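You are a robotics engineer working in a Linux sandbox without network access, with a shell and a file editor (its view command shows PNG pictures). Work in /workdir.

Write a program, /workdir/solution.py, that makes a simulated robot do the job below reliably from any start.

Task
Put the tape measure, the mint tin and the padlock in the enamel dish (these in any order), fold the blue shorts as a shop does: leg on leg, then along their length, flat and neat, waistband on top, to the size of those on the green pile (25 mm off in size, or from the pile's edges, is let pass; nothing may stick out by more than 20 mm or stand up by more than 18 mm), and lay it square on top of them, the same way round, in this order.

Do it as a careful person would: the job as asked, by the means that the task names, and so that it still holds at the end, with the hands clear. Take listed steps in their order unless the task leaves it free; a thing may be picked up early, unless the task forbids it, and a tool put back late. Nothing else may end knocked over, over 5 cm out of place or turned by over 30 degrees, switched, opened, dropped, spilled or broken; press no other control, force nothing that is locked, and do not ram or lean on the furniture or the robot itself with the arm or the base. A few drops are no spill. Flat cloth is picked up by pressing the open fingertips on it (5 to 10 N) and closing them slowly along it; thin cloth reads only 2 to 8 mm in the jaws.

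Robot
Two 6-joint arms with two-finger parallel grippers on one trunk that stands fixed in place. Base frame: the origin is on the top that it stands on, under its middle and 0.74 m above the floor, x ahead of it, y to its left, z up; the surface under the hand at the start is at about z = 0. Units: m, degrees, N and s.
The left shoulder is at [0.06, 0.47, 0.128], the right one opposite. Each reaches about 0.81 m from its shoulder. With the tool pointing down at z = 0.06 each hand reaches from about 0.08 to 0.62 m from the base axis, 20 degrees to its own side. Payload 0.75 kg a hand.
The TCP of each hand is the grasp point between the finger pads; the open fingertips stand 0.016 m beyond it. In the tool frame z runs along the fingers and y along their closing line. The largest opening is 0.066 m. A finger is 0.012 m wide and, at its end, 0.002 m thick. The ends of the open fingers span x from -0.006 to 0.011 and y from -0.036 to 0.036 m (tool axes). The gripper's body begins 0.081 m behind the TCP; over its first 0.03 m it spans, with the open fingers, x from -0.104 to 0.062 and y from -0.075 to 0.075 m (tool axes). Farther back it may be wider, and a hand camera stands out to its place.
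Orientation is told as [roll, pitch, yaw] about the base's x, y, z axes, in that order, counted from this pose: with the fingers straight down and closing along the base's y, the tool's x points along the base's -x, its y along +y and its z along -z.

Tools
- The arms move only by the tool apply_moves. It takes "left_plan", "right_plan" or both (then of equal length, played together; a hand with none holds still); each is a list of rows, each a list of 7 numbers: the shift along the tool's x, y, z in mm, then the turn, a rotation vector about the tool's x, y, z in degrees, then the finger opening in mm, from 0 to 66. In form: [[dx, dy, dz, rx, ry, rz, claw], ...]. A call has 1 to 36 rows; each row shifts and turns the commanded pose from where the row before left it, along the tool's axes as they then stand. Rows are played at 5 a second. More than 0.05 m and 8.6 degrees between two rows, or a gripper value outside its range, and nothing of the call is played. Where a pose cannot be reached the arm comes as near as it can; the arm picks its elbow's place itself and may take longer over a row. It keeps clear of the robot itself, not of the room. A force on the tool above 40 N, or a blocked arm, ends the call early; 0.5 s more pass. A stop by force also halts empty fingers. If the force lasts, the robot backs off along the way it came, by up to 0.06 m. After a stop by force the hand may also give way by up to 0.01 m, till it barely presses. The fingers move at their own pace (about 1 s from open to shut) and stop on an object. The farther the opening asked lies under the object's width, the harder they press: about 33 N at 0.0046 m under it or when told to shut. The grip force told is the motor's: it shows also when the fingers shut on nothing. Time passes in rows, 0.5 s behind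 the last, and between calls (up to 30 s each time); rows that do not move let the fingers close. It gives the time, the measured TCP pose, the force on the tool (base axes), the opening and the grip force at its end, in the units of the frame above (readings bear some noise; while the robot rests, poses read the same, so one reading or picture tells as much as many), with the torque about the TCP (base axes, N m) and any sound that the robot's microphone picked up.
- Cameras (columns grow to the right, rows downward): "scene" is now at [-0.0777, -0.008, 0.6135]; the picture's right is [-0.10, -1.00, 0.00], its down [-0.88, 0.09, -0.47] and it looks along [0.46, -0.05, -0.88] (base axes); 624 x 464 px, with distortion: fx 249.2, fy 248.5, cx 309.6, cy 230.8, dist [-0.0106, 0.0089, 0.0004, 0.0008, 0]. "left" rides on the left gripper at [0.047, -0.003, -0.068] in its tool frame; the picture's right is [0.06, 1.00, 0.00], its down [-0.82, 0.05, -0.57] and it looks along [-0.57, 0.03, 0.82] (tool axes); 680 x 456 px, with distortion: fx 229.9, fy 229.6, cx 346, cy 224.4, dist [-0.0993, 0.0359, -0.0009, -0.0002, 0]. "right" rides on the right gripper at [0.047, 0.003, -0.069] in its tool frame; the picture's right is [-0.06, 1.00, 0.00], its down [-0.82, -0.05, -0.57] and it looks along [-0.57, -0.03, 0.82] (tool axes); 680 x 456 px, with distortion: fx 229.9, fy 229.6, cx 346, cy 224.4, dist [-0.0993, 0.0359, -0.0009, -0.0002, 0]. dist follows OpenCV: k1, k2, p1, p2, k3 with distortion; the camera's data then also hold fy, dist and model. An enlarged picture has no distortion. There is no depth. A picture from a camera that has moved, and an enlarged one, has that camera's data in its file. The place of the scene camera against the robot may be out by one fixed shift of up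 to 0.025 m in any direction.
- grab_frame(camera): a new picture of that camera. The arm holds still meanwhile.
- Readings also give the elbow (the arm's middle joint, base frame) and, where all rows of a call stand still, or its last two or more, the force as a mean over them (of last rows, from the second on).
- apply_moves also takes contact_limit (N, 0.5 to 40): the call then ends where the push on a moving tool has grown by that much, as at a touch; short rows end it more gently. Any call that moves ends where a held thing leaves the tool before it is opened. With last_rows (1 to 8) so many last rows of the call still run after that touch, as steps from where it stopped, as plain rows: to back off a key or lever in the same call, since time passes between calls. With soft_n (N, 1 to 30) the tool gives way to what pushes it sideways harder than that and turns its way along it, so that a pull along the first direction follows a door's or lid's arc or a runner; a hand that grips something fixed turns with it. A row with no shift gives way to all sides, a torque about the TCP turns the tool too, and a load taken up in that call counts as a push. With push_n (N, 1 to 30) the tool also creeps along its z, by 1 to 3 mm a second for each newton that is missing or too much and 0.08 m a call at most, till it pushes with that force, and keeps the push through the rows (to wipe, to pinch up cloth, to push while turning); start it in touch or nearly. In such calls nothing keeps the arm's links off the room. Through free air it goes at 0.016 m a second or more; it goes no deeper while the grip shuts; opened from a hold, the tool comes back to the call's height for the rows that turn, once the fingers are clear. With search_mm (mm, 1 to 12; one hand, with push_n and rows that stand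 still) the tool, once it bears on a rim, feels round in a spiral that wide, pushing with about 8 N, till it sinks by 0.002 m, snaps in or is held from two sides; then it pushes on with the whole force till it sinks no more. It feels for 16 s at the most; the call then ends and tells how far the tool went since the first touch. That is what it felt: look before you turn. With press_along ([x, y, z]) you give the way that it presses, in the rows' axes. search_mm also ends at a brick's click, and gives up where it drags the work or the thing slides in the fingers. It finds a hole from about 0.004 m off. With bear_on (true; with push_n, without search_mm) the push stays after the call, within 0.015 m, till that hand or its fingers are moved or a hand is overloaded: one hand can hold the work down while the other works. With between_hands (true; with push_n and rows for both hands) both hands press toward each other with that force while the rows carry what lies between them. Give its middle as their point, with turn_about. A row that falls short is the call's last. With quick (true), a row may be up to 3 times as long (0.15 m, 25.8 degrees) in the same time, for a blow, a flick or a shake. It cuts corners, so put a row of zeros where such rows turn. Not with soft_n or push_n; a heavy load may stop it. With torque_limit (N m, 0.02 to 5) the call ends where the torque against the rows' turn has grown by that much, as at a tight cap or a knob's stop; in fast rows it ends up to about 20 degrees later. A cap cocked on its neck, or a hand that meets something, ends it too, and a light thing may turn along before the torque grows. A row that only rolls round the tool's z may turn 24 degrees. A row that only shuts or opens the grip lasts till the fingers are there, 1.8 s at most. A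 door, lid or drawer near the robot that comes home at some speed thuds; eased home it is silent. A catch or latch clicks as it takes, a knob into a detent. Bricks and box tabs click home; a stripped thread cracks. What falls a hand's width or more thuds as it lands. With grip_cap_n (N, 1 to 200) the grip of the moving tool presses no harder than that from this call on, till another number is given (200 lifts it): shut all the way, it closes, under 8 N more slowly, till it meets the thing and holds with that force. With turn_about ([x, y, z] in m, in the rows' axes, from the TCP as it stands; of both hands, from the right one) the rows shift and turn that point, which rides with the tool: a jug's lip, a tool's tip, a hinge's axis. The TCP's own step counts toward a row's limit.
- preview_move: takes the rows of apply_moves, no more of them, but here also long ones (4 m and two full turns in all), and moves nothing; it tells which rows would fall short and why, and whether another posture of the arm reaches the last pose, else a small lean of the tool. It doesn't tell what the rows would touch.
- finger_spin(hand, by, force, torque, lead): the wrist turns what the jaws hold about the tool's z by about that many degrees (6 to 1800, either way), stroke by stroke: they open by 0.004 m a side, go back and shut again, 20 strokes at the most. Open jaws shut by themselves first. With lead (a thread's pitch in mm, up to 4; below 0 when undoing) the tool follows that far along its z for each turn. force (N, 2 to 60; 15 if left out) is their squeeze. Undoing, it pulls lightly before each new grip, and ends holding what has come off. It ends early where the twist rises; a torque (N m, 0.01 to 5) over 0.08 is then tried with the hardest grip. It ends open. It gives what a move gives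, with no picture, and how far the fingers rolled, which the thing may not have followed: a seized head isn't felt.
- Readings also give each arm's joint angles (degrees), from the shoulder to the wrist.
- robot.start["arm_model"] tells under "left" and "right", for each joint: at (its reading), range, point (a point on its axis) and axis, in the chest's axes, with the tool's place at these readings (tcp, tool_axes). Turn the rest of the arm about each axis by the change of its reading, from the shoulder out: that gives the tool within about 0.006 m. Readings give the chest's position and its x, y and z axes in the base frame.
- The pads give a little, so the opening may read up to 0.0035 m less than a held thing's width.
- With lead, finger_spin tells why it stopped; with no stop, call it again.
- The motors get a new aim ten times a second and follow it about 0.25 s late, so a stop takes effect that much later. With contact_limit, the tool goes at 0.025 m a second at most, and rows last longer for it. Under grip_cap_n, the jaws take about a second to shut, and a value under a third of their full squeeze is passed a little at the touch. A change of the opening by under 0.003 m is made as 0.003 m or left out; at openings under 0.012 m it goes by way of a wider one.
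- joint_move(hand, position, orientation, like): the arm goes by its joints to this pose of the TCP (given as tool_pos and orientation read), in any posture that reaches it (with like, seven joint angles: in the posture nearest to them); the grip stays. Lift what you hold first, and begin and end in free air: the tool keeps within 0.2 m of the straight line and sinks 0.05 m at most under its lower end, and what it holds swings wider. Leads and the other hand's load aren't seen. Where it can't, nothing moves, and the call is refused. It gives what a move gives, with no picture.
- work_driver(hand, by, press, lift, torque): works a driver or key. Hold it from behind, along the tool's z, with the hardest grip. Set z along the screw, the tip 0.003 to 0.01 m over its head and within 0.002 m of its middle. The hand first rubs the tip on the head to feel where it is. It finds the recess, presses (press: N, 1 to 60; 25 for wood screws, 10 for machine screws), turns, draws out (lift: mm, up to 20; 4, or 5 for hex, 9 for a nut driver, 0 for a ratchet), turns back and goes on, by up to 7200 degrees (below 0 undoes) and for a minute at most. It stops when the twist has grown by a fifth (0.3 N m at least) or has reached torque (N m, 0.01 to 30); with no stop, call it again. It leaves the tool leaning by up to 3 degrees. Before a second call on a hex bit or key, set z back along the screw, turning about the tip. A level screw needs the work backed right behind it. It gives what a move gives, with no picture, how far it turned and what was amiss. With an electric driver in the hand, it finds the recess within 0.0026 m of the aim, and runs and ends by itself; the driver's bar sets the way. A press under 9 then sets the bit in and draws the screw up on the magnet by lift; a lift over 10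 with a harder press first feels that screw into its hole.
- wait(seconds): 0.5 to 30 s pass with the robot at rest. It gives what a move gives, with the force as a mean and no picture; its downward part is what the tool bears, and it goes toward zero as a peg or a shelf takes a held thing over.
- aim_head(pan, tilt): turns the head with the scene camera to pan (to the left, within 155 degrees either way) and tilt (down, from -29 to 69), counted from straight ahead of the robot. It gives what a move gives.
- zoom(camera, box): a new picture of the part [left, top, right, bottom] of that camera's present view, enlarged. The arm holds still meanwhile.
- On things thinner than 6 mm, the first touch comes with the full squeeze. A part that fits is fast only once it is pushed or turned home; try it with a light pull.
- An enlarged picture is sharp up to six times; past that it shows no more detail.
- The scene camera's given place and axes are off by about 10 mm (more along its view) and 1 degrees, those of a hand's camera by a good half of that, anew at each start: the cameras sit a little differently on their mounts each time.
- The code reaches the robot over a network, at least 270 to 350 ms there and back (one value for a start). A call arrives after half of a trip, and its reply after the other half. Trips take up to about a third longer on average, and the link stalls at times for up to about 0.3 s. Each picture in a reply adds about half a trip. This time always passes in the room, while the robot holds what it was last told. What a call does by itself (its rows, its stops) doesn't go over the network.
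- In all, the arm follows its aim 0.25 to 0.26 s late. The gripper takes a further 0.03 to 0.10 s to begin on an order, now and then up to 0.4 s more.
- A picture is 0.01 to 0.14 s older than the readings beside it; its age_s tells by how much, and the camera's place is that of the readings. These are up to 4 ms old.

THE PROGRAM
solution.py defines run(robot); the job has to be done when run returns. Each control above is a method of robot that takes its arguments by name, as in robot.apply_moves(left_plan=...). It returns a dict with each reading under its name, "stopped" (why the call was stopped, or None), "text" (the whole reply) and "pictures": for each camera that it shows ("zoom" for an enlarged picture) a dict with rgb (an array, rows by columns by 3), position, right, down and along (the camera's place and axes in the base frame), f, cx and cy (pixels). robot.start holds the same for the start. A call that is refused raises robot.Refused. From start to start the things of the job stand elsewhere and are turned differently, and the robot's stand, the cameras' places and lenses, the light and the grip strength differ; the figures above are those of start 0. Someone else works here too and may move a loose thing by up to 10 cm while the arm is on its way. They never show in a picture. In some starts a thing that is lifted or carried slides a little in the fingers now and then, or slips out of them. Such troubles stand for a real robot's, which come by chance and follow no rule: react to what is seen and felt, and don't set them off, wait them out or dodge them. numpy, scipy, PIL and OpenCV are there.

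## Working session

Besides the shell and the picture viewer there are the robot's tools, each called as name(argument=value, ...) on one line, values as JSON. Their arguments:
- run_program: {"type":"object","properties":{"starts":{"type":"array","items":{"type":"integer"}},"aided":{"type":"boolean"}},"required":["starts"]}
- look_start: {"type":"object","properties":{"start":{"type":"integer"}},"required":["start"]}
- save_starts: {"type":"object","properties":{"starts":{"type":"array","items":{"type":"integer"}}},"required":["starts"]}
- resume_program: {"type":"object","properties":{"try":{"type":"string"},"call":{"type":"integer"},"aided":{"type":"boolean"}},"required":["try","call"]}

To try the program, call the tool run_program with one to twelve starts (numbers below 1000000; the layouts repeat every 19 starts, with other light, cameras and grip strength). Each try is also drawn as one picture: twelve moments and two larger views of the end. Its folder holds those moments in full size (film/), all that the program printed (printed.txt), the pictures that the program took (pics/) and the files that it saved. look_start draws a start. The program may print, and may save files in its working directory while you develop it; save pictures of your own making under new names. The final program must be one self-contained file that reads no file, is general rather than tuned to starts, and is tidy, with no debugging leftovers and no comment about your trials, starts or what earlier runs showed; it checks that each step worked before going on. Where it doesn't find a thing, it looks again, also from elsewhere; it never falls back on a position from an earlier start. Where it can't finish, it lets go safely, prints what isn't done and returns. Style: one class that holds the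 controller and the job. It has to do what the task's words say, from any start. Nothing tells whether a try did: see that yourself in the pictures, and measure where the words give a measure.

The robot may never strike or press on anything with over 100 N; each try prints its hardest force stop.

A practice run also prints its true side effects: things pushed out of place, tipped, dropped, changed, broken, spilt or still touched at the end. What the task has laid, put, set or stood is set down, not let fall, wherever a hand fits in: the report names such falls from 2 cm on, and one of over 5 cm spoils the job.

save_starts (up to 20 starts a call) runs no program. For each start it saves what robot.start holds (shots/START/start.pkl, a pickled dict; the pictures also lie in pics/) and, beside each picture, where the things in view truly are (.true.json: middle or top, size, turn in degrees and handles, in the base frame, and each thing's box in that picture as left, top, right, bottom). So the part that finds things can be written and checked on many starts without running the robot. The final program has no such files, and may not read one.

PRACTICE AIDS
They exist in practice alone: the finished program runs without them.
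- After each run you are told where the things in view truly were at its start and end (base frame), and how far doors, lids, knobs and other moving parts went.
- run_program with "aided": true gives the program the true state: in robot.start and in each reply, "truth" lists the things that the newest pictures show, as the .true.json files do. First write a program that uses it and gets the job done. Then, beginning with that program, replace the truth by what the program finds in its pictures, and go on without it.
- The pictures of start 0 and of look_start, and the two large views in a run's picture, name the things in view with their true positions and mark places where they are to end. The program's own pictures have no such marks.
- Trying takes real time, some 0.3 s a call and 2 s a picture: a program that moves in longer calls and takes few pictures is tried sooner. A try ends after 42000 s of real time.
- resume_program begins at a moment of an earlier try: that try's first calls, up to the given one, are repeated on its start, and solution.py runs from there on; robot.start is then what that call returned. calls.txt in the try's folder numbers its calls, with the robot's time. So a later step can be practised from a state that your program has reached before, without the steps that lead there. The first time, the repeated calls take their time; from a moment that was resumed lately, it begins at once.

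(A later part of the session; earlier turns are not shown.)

View /workdir/v/a.png

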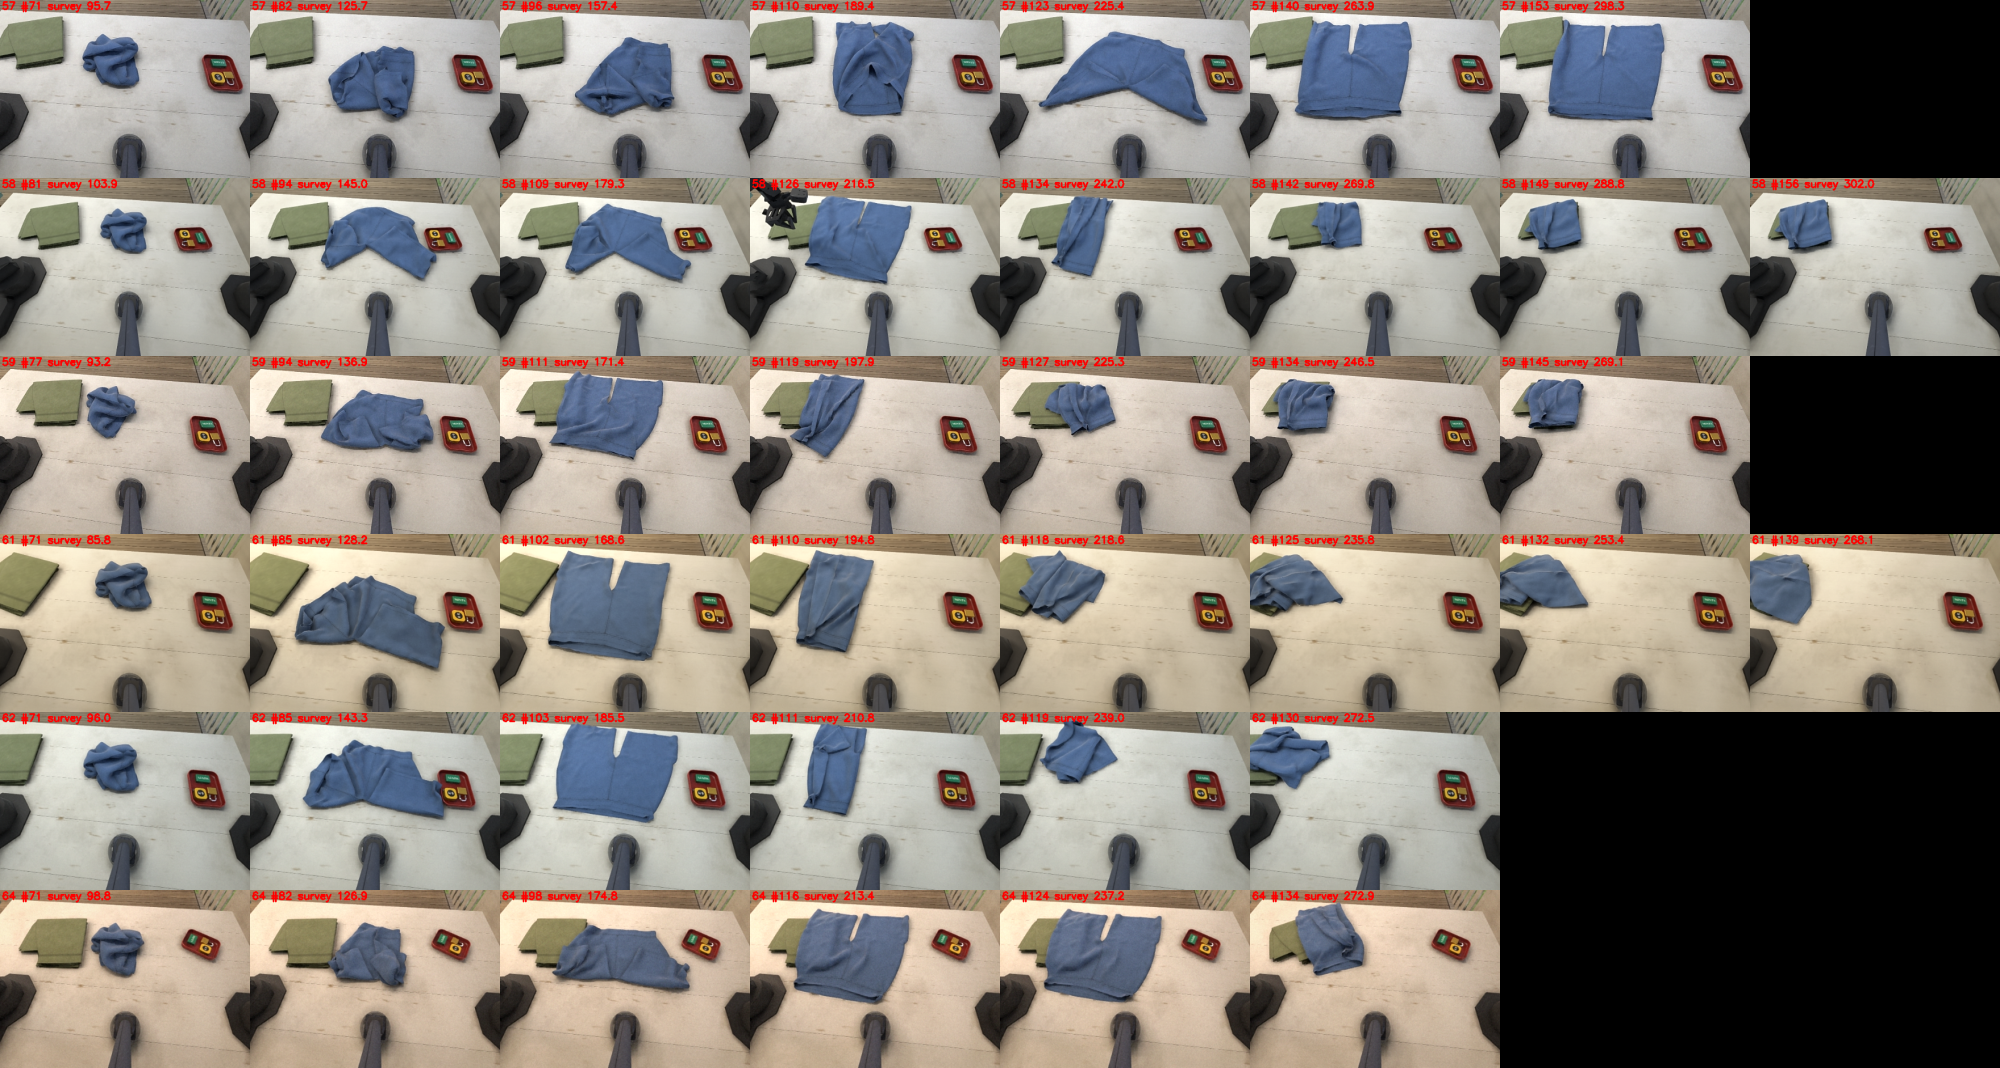

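View /workdir/v/b.png

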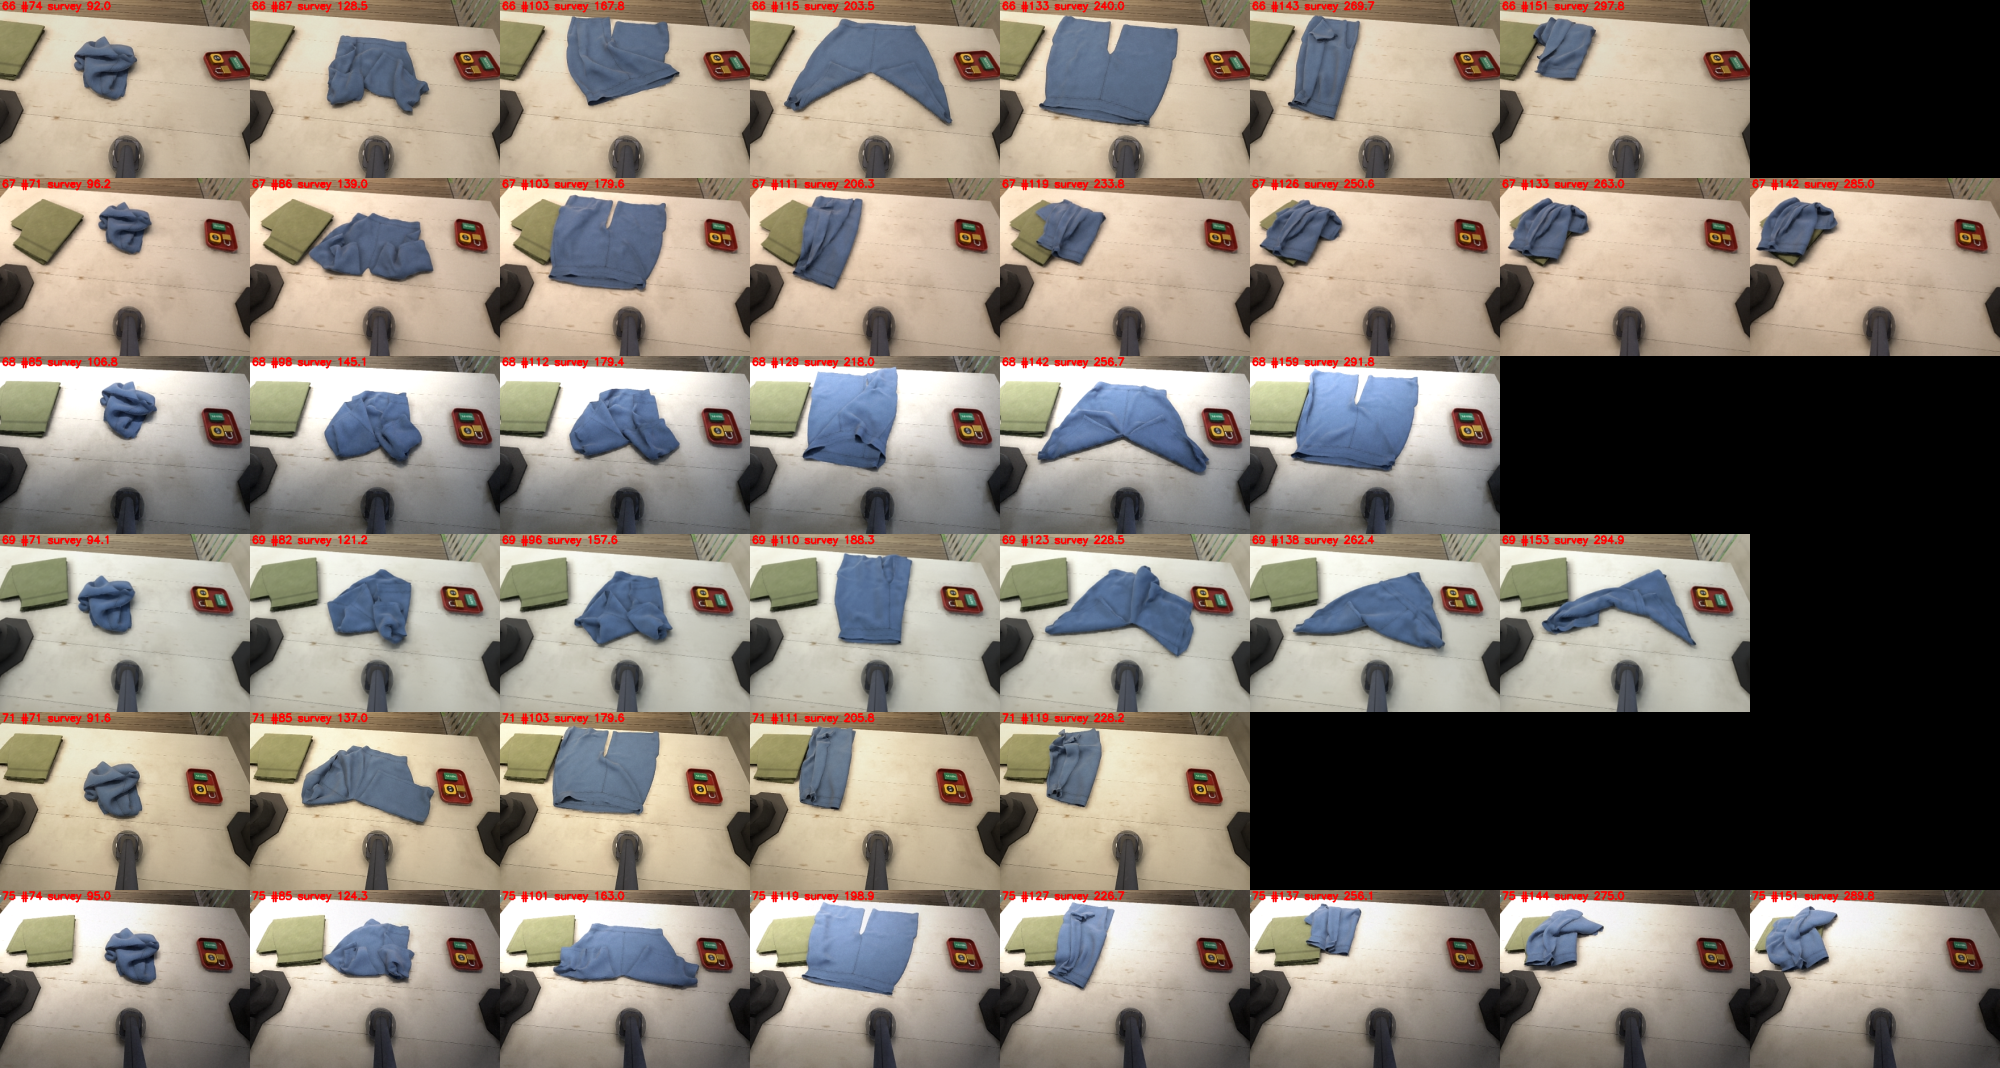

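```bash
cd /workdir && wc -l src/*.py && cat src/10_head.py
```

```text
  203 src/10_head.py
  223 src/20_ctrl.py
  160 src/30_things.py
  465 src/40_cloth.py
    3 src/90_run.py
 1054 total
"""Put three small things in the dish, then spread, fold and stack the blue shorts."""
from itertools import product

import cv2
import numpy as np
from scipy import ndimage
from scipy.optimize import least_squares
from scipy.spatial import cKDTree
from scipy.spatial.transform import Rotation as Rot

HANDS = ("left", "right")
SIDE = {"left": 1, "right": -1}
OTHER = {"left": "right", "right": "left"}
SHOULDER = {h: np.array([0.06, 0.47 * SIDE[h], 0.128]) for h in HANDS}
UPPER_ARM, FOREARM, WRIST = 0.3058, 0.300, 0.200
FINGERS_DOWN = np.diag([-1.0, 1.0, -1.0])
TIP = 0.016
UP = np.array([0.0, 0.0, 1.0])
ROW_S = 0.2
REST_POSTURE = {"left": [-49, -20, 0, 110, 0, 92, -80], "right": [-11, -19, 0, 97, 0, 103, -42]}

# Colour, size (across the grip, along it, height) and corner radius.
DISH_SIZE, DISH_FLOOR = (0.160, 0.125, 0.025), 0.004
LOOKS = {
    "padlock": ("yellow", (0.036, 0.032, 0.016), 0.003),
    "mint tin": ("mint", (0.036, 0.058, 0.018), 0.005),
    "tape measure": ("yellow", (0.046, 0.046, 0.020), 0.012),
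    "dish": ("red", DISH_SIZE, 0.025),
}
# Places in the dish: along it, across it, and the direction of the grip.
SLOTS = {"padlock": (-0.016, -0.027, 90), "mint tin": (0.041, 0.0, 0), "tape measure": (-0.030, 0.024, 0)}

# Outlines of the shorts, counted from the middle of the waist: along the legs, and to the left.
LENGTH = 0.48
SIDE_SEAM = np.array([(0, 0.187), (0.045, 0.187), (0.085, 0.212), (0.16, 0.244), (0.22, 0.263),
                      (0.278, 0.278), (0.36, 0.293), (LENGTH, 0.308)])
INSEAM = np.array([(LENGTH, 0.05), (0.29, 0)])
LEG_ON_LEG = np.vstack([SIDE_SEAM, INSEAM, (0, 0)])
FLAT = np.vstack([LEG_ON_LEG[:-1], LEG_ON_LEG[-3::-1] * (1, -1)])
FOLDED_LENGTH = 0.278
FOLDED = np.array([(0, 0), (0, 0.193), (0.045, 0.193), (0.083, 0.212), (0.088, 0.315), (0.22, 0.298),
                   (FOLDED_LENGTH, 0.280), (FOLDED_LENGTH, 0)])
PILE_TOP = 0.032
EDGE_STEP = 0.004
FOLD_AT = 0.278
RUN_UP = 0.025
DRAG_CENTRE = np.array([0.138, 0.11])
# Where the hands end when they lay the shorts out.
NEAR, SPREAD_LANE = 0.135, 0.04
# The pull that stretches them, how fast each newton of it parts the hands, and the widest hold.
TENSION, CREEP, WIDEST = 7, 0.0056, 0.56
COMB = lambda edge: [(edge - 0.05, 0.04), (edge - 0.16, 0.10), (0.32, 0.18)]


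class Unfinished(Exception):
    """A step of the job cannot be completed."""


class Setback(Exception):
    """A move with the cloth went wrong, and it has to be looked at again."""


def unit(v):
    v = np.asarray(v, float)
    return v / max(np.linalg.norm(v), 1e-12)


def heading(degrees):
    return np.array([np.cos(np.radians(degrees)), np.sin(np.radians(degrees))])


def bearing(v):
    return np.degrees(np.arctan2(v[1], v[0]))


def wrap(degrees, period=360):
    return (degrees + period / 2) % period - period / 2


def turned(points, degrees):
    c, s = heading(degrees)
    return np.asarray(points, float) @ np.array([[c, s], [-s, c]])


def at(xy, z):
    return np.array([xy[0], xy[1], z], float)


def tool_axes(yaw, lean=0.0, toward=0.0):
    """Fingers down and turned by yaw, then leaned so that they point toward a bearing."""
    axis = at(heading(toward - 90), 0)
    turn = Rot.from_rotvec(np.radians(lean) * axis) * Rot.from_euler("z", yaw, degrees=True)
    return turn.as_matrix() @ FINGERS_DOWN


def project(pic, points):
    local = (np.reshape(points, (-1, 3)) - pic["position"]) @ pic["axes"].T
    flat = local[:, :2] / np.maximum(local[:, 2:], 1e-3)
    r2 = np.minimum((flat ** 2).sum(1, keepdims=True), 9)
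    return flat * (1 + pic["dist"][0] * r2 + pic["dist"][1] * r2 ** 2) * pic["focal"] + pic["centre"]


def on_plane(pic, pixels, z=0.0):
    """Where the rays through these pixels meet the level z."""
    bent = flat = (np.reshape(pixels, (-1, 2)) - pic["centre"]) / pic["focal"]
    for _ in range(6):
        r2 = (flat ** 2).sum(1, keepdims=True)
        flat = bent / (1 + pic["dist"][0] * r2 + pic["dist"][1] * r2 ** 2)
    rays = np.c_[flat, np.ones(len(flat))] @ pic["axes"]
    return (pic["position"] + rays * ((z - pic["position"][2]) / rays[:, 2])[:, None])[:, :2]


def colour_mask(rgb, colour):
    """Pixels of a colour, in a picture that is balanced so that the table is white."""
    r, g, b = np.moveaxis(rgb + 0.02, -1, 0)
    rules = {
        "blue": lambda: (b > 1.33 * r) & (b > 1.12 * g),
        "red": lambda: (r > 1.7 * g) & (g < 1.45 * b),
        "yellow": lambda: (r > 1.9 * b) & (g > 1.5 * b) & (r > g),
        "mint": lambda: (g > 1.35 * r) & (g > 0.97 * b) & (b > r),
        "olive": lambda: (g > 1.17 * b) & (g > 1.02 * r) & (r > b),
        "table": lambda: (g > 0.55) & (abs(r - b) < 0.2 * g),
    }
    return cv2.morphologyEx(rules[colour]().astype(np.uint8), cv2.MORPH_OPEN, np.ones((3, 3)))


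def outlines(mask):
    """Outer contours of a mask, the largest first."""
    found = cv2.findContours(mask, cv2.RETR_EXTERNAL, cv2.CHAIN_APPROX_NONE)[0]
    return [c[:, 0] for c in sorted(found, key=cv2.contourArea, reverse=True) if len(c) > 12]


def area(points):
    return cv2.contourArea(np.float32(points))


def centroid(outline):
    moments = cv2.moments(np.float32(outline) * 1000)
    return np.array([moments["m10"], moments["m01"]]) / max(moments["m00"], 1) / 1000


def depth_in(outline, point):
    """How far a point lies inside an outline; negative outside it."""
    return cv2.pointPolygonTest(np.float32(outline), (float(point[0]), float(point[1])), True)


def distance(a, b):
    return np.linalg.norm(np.subtract(a, b), axis=-1)


def placed(points, place):
    """Points of a thing's own frame in the base frame; place is its origin and turn."""
    return place[0] + turned(points, place[1])


def within(points, place):
    return turned(np.subtract(points, place[0]), -place[1])


def resampled(outline):
    """An outline as evenly spaced points, counterclockwise."""
    closed = np.vstack([outline, outline[:1]])
    run = np.r_[0, np.cumsum(distance(closed[1:], closed[:-1]))]
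    points = np.array([np.interp(np.arange(0, run[-1], EDGE_STEP), run, c) for c in closed.T]).T
    return points if cv2.contourArea(np.float32(points), True) > 0 else points[::-1]


def inward(edge, span):
    """For each point of an edge, the direction into the shape."""
    chord = np.roll(edge, -span, 0) - np.roll(edge, span, 0)
    return turned(chord / np.maximum(distance(chord, 0), 1e-9)[:, None], 90)


def fit_shape(edge, shape):
    """The place of a shape that suits an edge best, and the widest gaps that remain."""
    model = resampled(shape)
    model_tree, edge_tree = cKDTree(model), cKDTree(edge)
    fits = []
    for yaw in (-30, 0, 30):
        place = centroid(edge) - turned(centroid(model), yaw), yaw
        for _ in range(16):
            (out, nearest), (back, seen) = model_tree.query(within(edge, place)), edge_tree.query(placed(model, place))
            gaps, own, real = np.r_[out, back], np.r_[model[nearest], model], np.r_[edge, edge[seen]]
            weight = 1 / (0.005 + gaps)
            own_mean, real_mean = weight @ own / weight.sum(), weight @ real / weight.sum()
            m = (own - own_mean).T * weight @ (real - real_mean)
            yaw = bearing((m[0, 0] + m[1, 1], m[0, 1] - m[1, 0]))
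            place = real_mean - turned(own_mean, yaw), yaw
        fits.append((gaps.mean(), place, np.percentile(gaps, 97)))
    return min(fits, key=lambda fit: fit[0])[1:]


def dragged(place, grip, path):
    """Where the folded shorts come to lie if their point grip is pulled along a path."""
    arm = grip - DRAG_CENTRE
    trail = (arm @ arm + 0.11 ** 2) / np.linalg.norm(arm)
    point, yaw = placed(grip, place), place[1]
    for goal in path:
        lag = np.radians(wrap(bearing(goal - point) - bearing(arm) - yaw))
        yaw += np.degrees(lag - 2 * np.arctan(np.tan(lag / 2) * np.exp(-distance(goal, point) / trail)))
        point = goal
    return point - turned(grip, yaw), yaw
```

```bash
cd /workdir && cat src/20_ctrl.py
```

```text
class Job:
    """The controller of both arms and the job that it does."""

    def __init__(self, robot):
        self.robot = robot
        self.reading = robot.start
        self.aim = {h: self.pose(h) for h in HANDS}
        self.claw = {h: 1000 * self.width(h) for h in HANDS}
        self.camera_error = np.zeros(6)
        self.overview = None
        self.far_edge = None
        self.dish = None
        self.pile = None
        self.last_hold = None

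    # ---- Arms ----

    def pose(self, hand):
        turn = Rot.from_euler("xyz", self.reading[hand + "_orientation"], degrees=True)
        return np.array(self.reading[hand + "_tool_pos"]), turn.as_matrix() @ FINGERS_DOWN

    def width(self, hand):
        return self.reading[hand + "_grip_width"]

    @staticmethod
    def outward(hand, point):
        return bearing(np.asarray(point)[:2] - SHOULDER[hand][:2])

    def natural(self, hand, point, lean=0.0):
        out = self.outward(hand, point)
        return tool_axes(out, lean, out)

    @staticmethod
    def joints(hand, point, axes):
        """Joint angles in radians, counted from the arm stretched straight up."""
        wrist = point - WRIST * axes[:, 2] - SHOULDER[hand]
        span = np.clip(np.linalg.norm(wrist), 0.05, UPPER_ARM + FOREARM - 1e-6)
        elbow = np.pi - np.arccos((UPPER_ARM ** 2 + FOREARM ** 2 - span ** 2) / (2 * UPPER_ARM * FOREARM))
        lift = np.arctan2(np.hypot(*wrist[:2]), wrist[2]) - np.arcsin(FOREARM * np.sin(elbow) / span)
        swing = np.arctan2(wrist[1], wrist[0])
        m = Rot.from_euler("ZY", [swing, lift + elbow]).as_matrix().T @ axes
        return np.array([swing, lift, elbow, np.arctan2(m[1, 2], m[0, 2]),
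                         np.arccos(np.clip(m[2, 2], -1, 1)), np.arctan2(m[2, 1], -m[2, 0])])

    @staticmethod
    def slack(hand, point, axes):
        """How much farther the arm could stretch in this pose."""
        return UPPER_ARM + FOREARM - 0.010 - np.linalg.norm(point - WRIST * axes[:, 2] - SHOULDER[hand])

    @staticmethod
    def pitched(yaw, pitch, roll=0.0):
        return tool_axes(yaw, pitch, yaw) @ Rot.from_euler("x", roll, degrees=True).as_matrix()

    def lean_to_reach(self, hand, point, yaw, most_pitch):
        """The least pitch about the closing line, and roll across it, that reach a point."""
        leans = sorted(((pitch, roll) for pitch in range(-most_pitch, most_pitch + 1, 4) for roll in range(-20, 21, 2)),
                       key=lambda lean: abs(lean[0]) + 6 * abs(lean[1]))
        return next((lean for lean in leans if self.slack(hand, point, self.pitched(yaw, *lean)) > 0), None)

    def play(self, paths, **options):
        """Send paths of (point, axes, claw) as rows; False if the robot stopped them."""
        for first in range(0, len(next(iter(paths.values()))), 36):
            plans = {}
            for hand, path in paths.items():
                plans[hand + "_plan"] = rows = []
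                for point, axes, claw in path[first:first + 36]:
                    last, last_axes = self.aim[hand]
                    turn = Rot.from_matrix(last_axes.T @ axes).as_rotvec(degrees=True)
                    row = [*(1000 * (point - last) @ last_axes), *turn, np.clip(claw, 0, 66)]
                    rows.append([float(v) for v in row])
                    self.aim[hand], self.claw[hand] = (point, axes), claw
            self.reading = self.robot.apply_moves(**plans, **options)
            if self.reading["stopped"] or "out of reach" in self.reading["text"]:
                for hand in paths:
                    self.aim[hand] = self.pose(hand)
                return False
        return True

    def move(self, *legs, **options):
        """Go through legs of {hand: (point, axes, claw)}, where None keeps a value.

        A leg may also give its "speed" and its least number of "rows".
        """
        hands = [h for h in HANDS if any(h in leg for leg in legs)]
        state = {h: (*self.aim[h], self.claw[h]) for h in hands}
        paths = {h: [] for h in hands}
        for leg in legs:
            goal = {h: [old if new is None else np.asarray(new, float)
                        for old, new in zip(state[h], leg.get(h, [None] * 3))] for h in hands}
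            turn = {h: Rot.from_matrix(goal[h][1] @ state[h][1].T).as_rotvec() for h in hands}
            rows = leg.get("rows", 1)
            for h in hands:
                rows = max(rows, np.linalg.norm(goal[h][0] - state[h][0]) / (leg.get("speed", 0.2) * ROW_S),
                           np.degrees(np.linalg.norm(turn[h])) / 7)
            for t in np.linspace(0, 1, int(np.ceil(rows)) + 1)[1:]:
                for h in hands:
                    point, axes, claw = state[h]
                    point, axes = point + t * (goal[h][0] - point), Rot.from_rotvec(t * turn[h]).as_matrix() @ axes
                    point = point + min(self.slack(h, point, axes), 0) * unit(point - WRIST * axes[:, 2] - SHOULDER[h])
                    paths[h].append((point, axes, claw + t * (goal[h][2] - claw)))
            state = goal
        return self.play(paths, **options)

    def step(self, hand, point=None, axes=None, claw=None, **leg):
        return self.move({hand: (point, axes, claw), **leg})

    def rest_pose(self, hand):
        point = np.array([0.22, 0.66, 0.24] if hand == "left" else [0.30, -0.52, 0.30])
        return point, tool_axes(-30 * SIDE[hand])

    def leaving(self, hands):
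        """The legs in which the hands let go of any cloth and rise."""
        loosen = {h: (None, None, 36) for h in hands if self.claw[h] == 0}
        rise = {h: (at(self.aim[h][0], max(self.aim[h][0][2], 0.13)), None, None) for h in hands}
        return [loosen, rise] if loosen else [rise]

    def park(self, *hands):
        """Raise the hands and take them out of the scene camera's view of the table."""
        self.move(*self.leaving(hands))
        for hand in hands:
            point, axes = self.rest_pose(hand)
            turn = Rot.from_matrix(axes @ FINGERS_DOWN).as_euler("xyz", degrees=True)
            try:
                self.reading = self.robot.joint_move(hand=hand, position=point.tolist(), orientation=turn.tolist(),
                                                     like=REST_POSTURE[hand])
                self.aim[hand] = self.pose(hand) if self.reading["stopped"] else (point, axes)
            except self.robot.Refused:
                self.step(hand, point, axes)

    # ---- Cameras ----

    def picture(self, raw, scene=True):
        """A picture with its camera model, corrected by the calibration."""
        error = self.camera_error if scene else np.zeros(6)
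        axes = np.array([raw["right"], raw["down"], raw["along"]], float)
        return {"raw": raw, "position": raw["position"] + error[:3],
                "axes": Rot.from_rotvec(error[3:]).apply(axes),
                "focal": np.array([raw["f"], raw.get("fy", raw["f"])]),
                "centre": np.array([raw["cx"], raw["cy"]]), "dist": raw.get("dist", np.zeros(5))}

    def balanced(self, pic):
        """Add the picture's colours, scaled so that the table in it is white."""
        rgb = cv2.GaussianBlur(pic["raw"]["rgb"].astype(np.float32), (0, 0), 0.8)
        sample = rgb[::3, ::3].reshape(-1, 3)
        least = sample.min(1)
        pale = (least > 0.7 * np.percentile(least, 97)) & (sample.max(1) < 250)
        pic["rgb"] = rgb / np.maximum(np.median(sample[pale] if pale.any() else sample, axis=0), 1)
        return pic

    def frame(self, camera):
        raw = self.robot.grab_frame(camera=camera)["pictures"][camera]
        return self.balanced(self.picture(raw, camera == "scene"))

    def look(self, centre, half_x, half_y):
        """An enlarged scene picture of the level rectangle around a point."""
        corners = [np.add(centre, (a * half_x, b * half_y, 0)) for a in (-1, 1) for b in (-1, 1)]
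        pixels = project(self.overview, corners)
        size = np.array(self.overview["raw"]["rgb"].shape[1::-1])
        low = np.clip(pixels.min(0), 0, size - 40)
        high = np.clip(pixels.max(0), low + 40, size)
        reply = self.robot.zoom(camera="scene", box=[int(v) for v in (*low, *high)])
        return self.balanced(self.picture(reply["pictures"]["zoom"]))

    def sight_fingertip(self, hand):
        """The picture, place and pixel of the shut fingers' outermost corner, if it shows clearly."""
        point, axes = self.pose(hand)
        pic = self.look(point, 0.10, 0.11)
        bright = pic["rgb"].max(2)
        dark = (bright < 1.5 * np.percentile(bright, 12)).astype(np.uint8)
        shapes = outlines(cv2.morphologyEx(dark, cv2.MORPH_OPEN, np.ones((3, 3))))
        if not shapes:
            return None
        corners = np.array([point + axes @ (x, y, TIP) for x in (-0.006, 0.006) for y in (-0.002, 0.002)])
        pixels = project(pic, corners)
        along = unit(pixels.mean(0) - project(pic, point)[0])
        scale = pic["focal"][0] / np.linalg.norm(point - pic["position"])
        edge = shapes[0][np.linalg.norm(shapes[0] - pixels.mean(0), axis=1) < 0.06 * scale]
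        if not len(edge):
            return None
        reach = edge @ along
        pixel = edge[reach > reach.max() - 0.0007 * scale].mean(0)
        ring = pixel + 0.010 * scale * np.array([heading(a) for a in range(0, 360, 6)])
        around = ndimage.map_coordinates(bright, ring.T[::-1], order=1, mode="nearest")
        if not 0.08 < np.mean(around < 1.8 * np.percentile(bright, 12)) < 0.36:
            return None
        return pic["raw"], corners[np.argmax(pixels @ along)], pixel

    def calibrate(self):
        """Find where the scene camera truly is, from the fingertips at known places."""
        self.reading = self.robot.aim_head(pan=5, tilt=52)
        self.overview = self.frame("scene")
        spots = [(0.45, 0.16, 0.125, 0), (0.50, 0.42, 0.09, 0), (0.33, 0.36, 0.11, 0), (0.12, 0.17, 0.125, 38),
                 (0.40, 0.25, 0.15, 0), (0.42, 0.48, 0.12, 0), (0.14, 0.24, 0.14, 30)]
        sightings = []

        def misses(error):
            self.camera_error = error
            seen = [on_plane(self.picture(raw), pixel, p[2])[0] - p[:2] for raw, p, pixel in sightings]
            return np.r_[np.ravel(seen) / 0.003, error / 0.015]

        for count, (x, y, z, lean) in enumerate(spots, 1):
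            places = {h: np.array([x, y * SIDE[h], z]) for h in HANDS}
            self.move({h: (p, self.natural(h, p, lean), 0) for h, p in places.items()})
            sightings += filter(None, [self.sight_fingertip(h) for h in HANDS])
            if count >= 4:
                fit = least_squares(misses, np.zeros(6), loss="soft_l1")
                agreeing = np.sum(np.linalg.norm(misses(fit.x)[:-6].reshape(-1, 2), axis=1) < 2.5)
                if agreeing >= 7:
                    break
        if agreeing < 4:
            raise Unfinished("the scene camera could not be calibrated")
        self.park(*HANDS)
        self.overview = self.frame("scene")
        self.far_edge = self.find_far_edge()

    def find_far_edge(self):
        xs, ys = np.arange(0.45, 0.85, 0.002), np.arange(-0.45, 0.6, 0.02)
        pixels = project(self.overview, [(x, y, 0) for x in xs for y in ys])
        pale = ndimage.map_coordinates(self.overview["rgb"].min(2), pixels.T[::-1], order=1, mode="nearest")
        profile = np.percentile(pale.reshape(len(xs), -1), 70, axis=1)
        return xs[np.argmin(np.gradient(ndimage.gaussian_filter1d(profile, 2)))]
```

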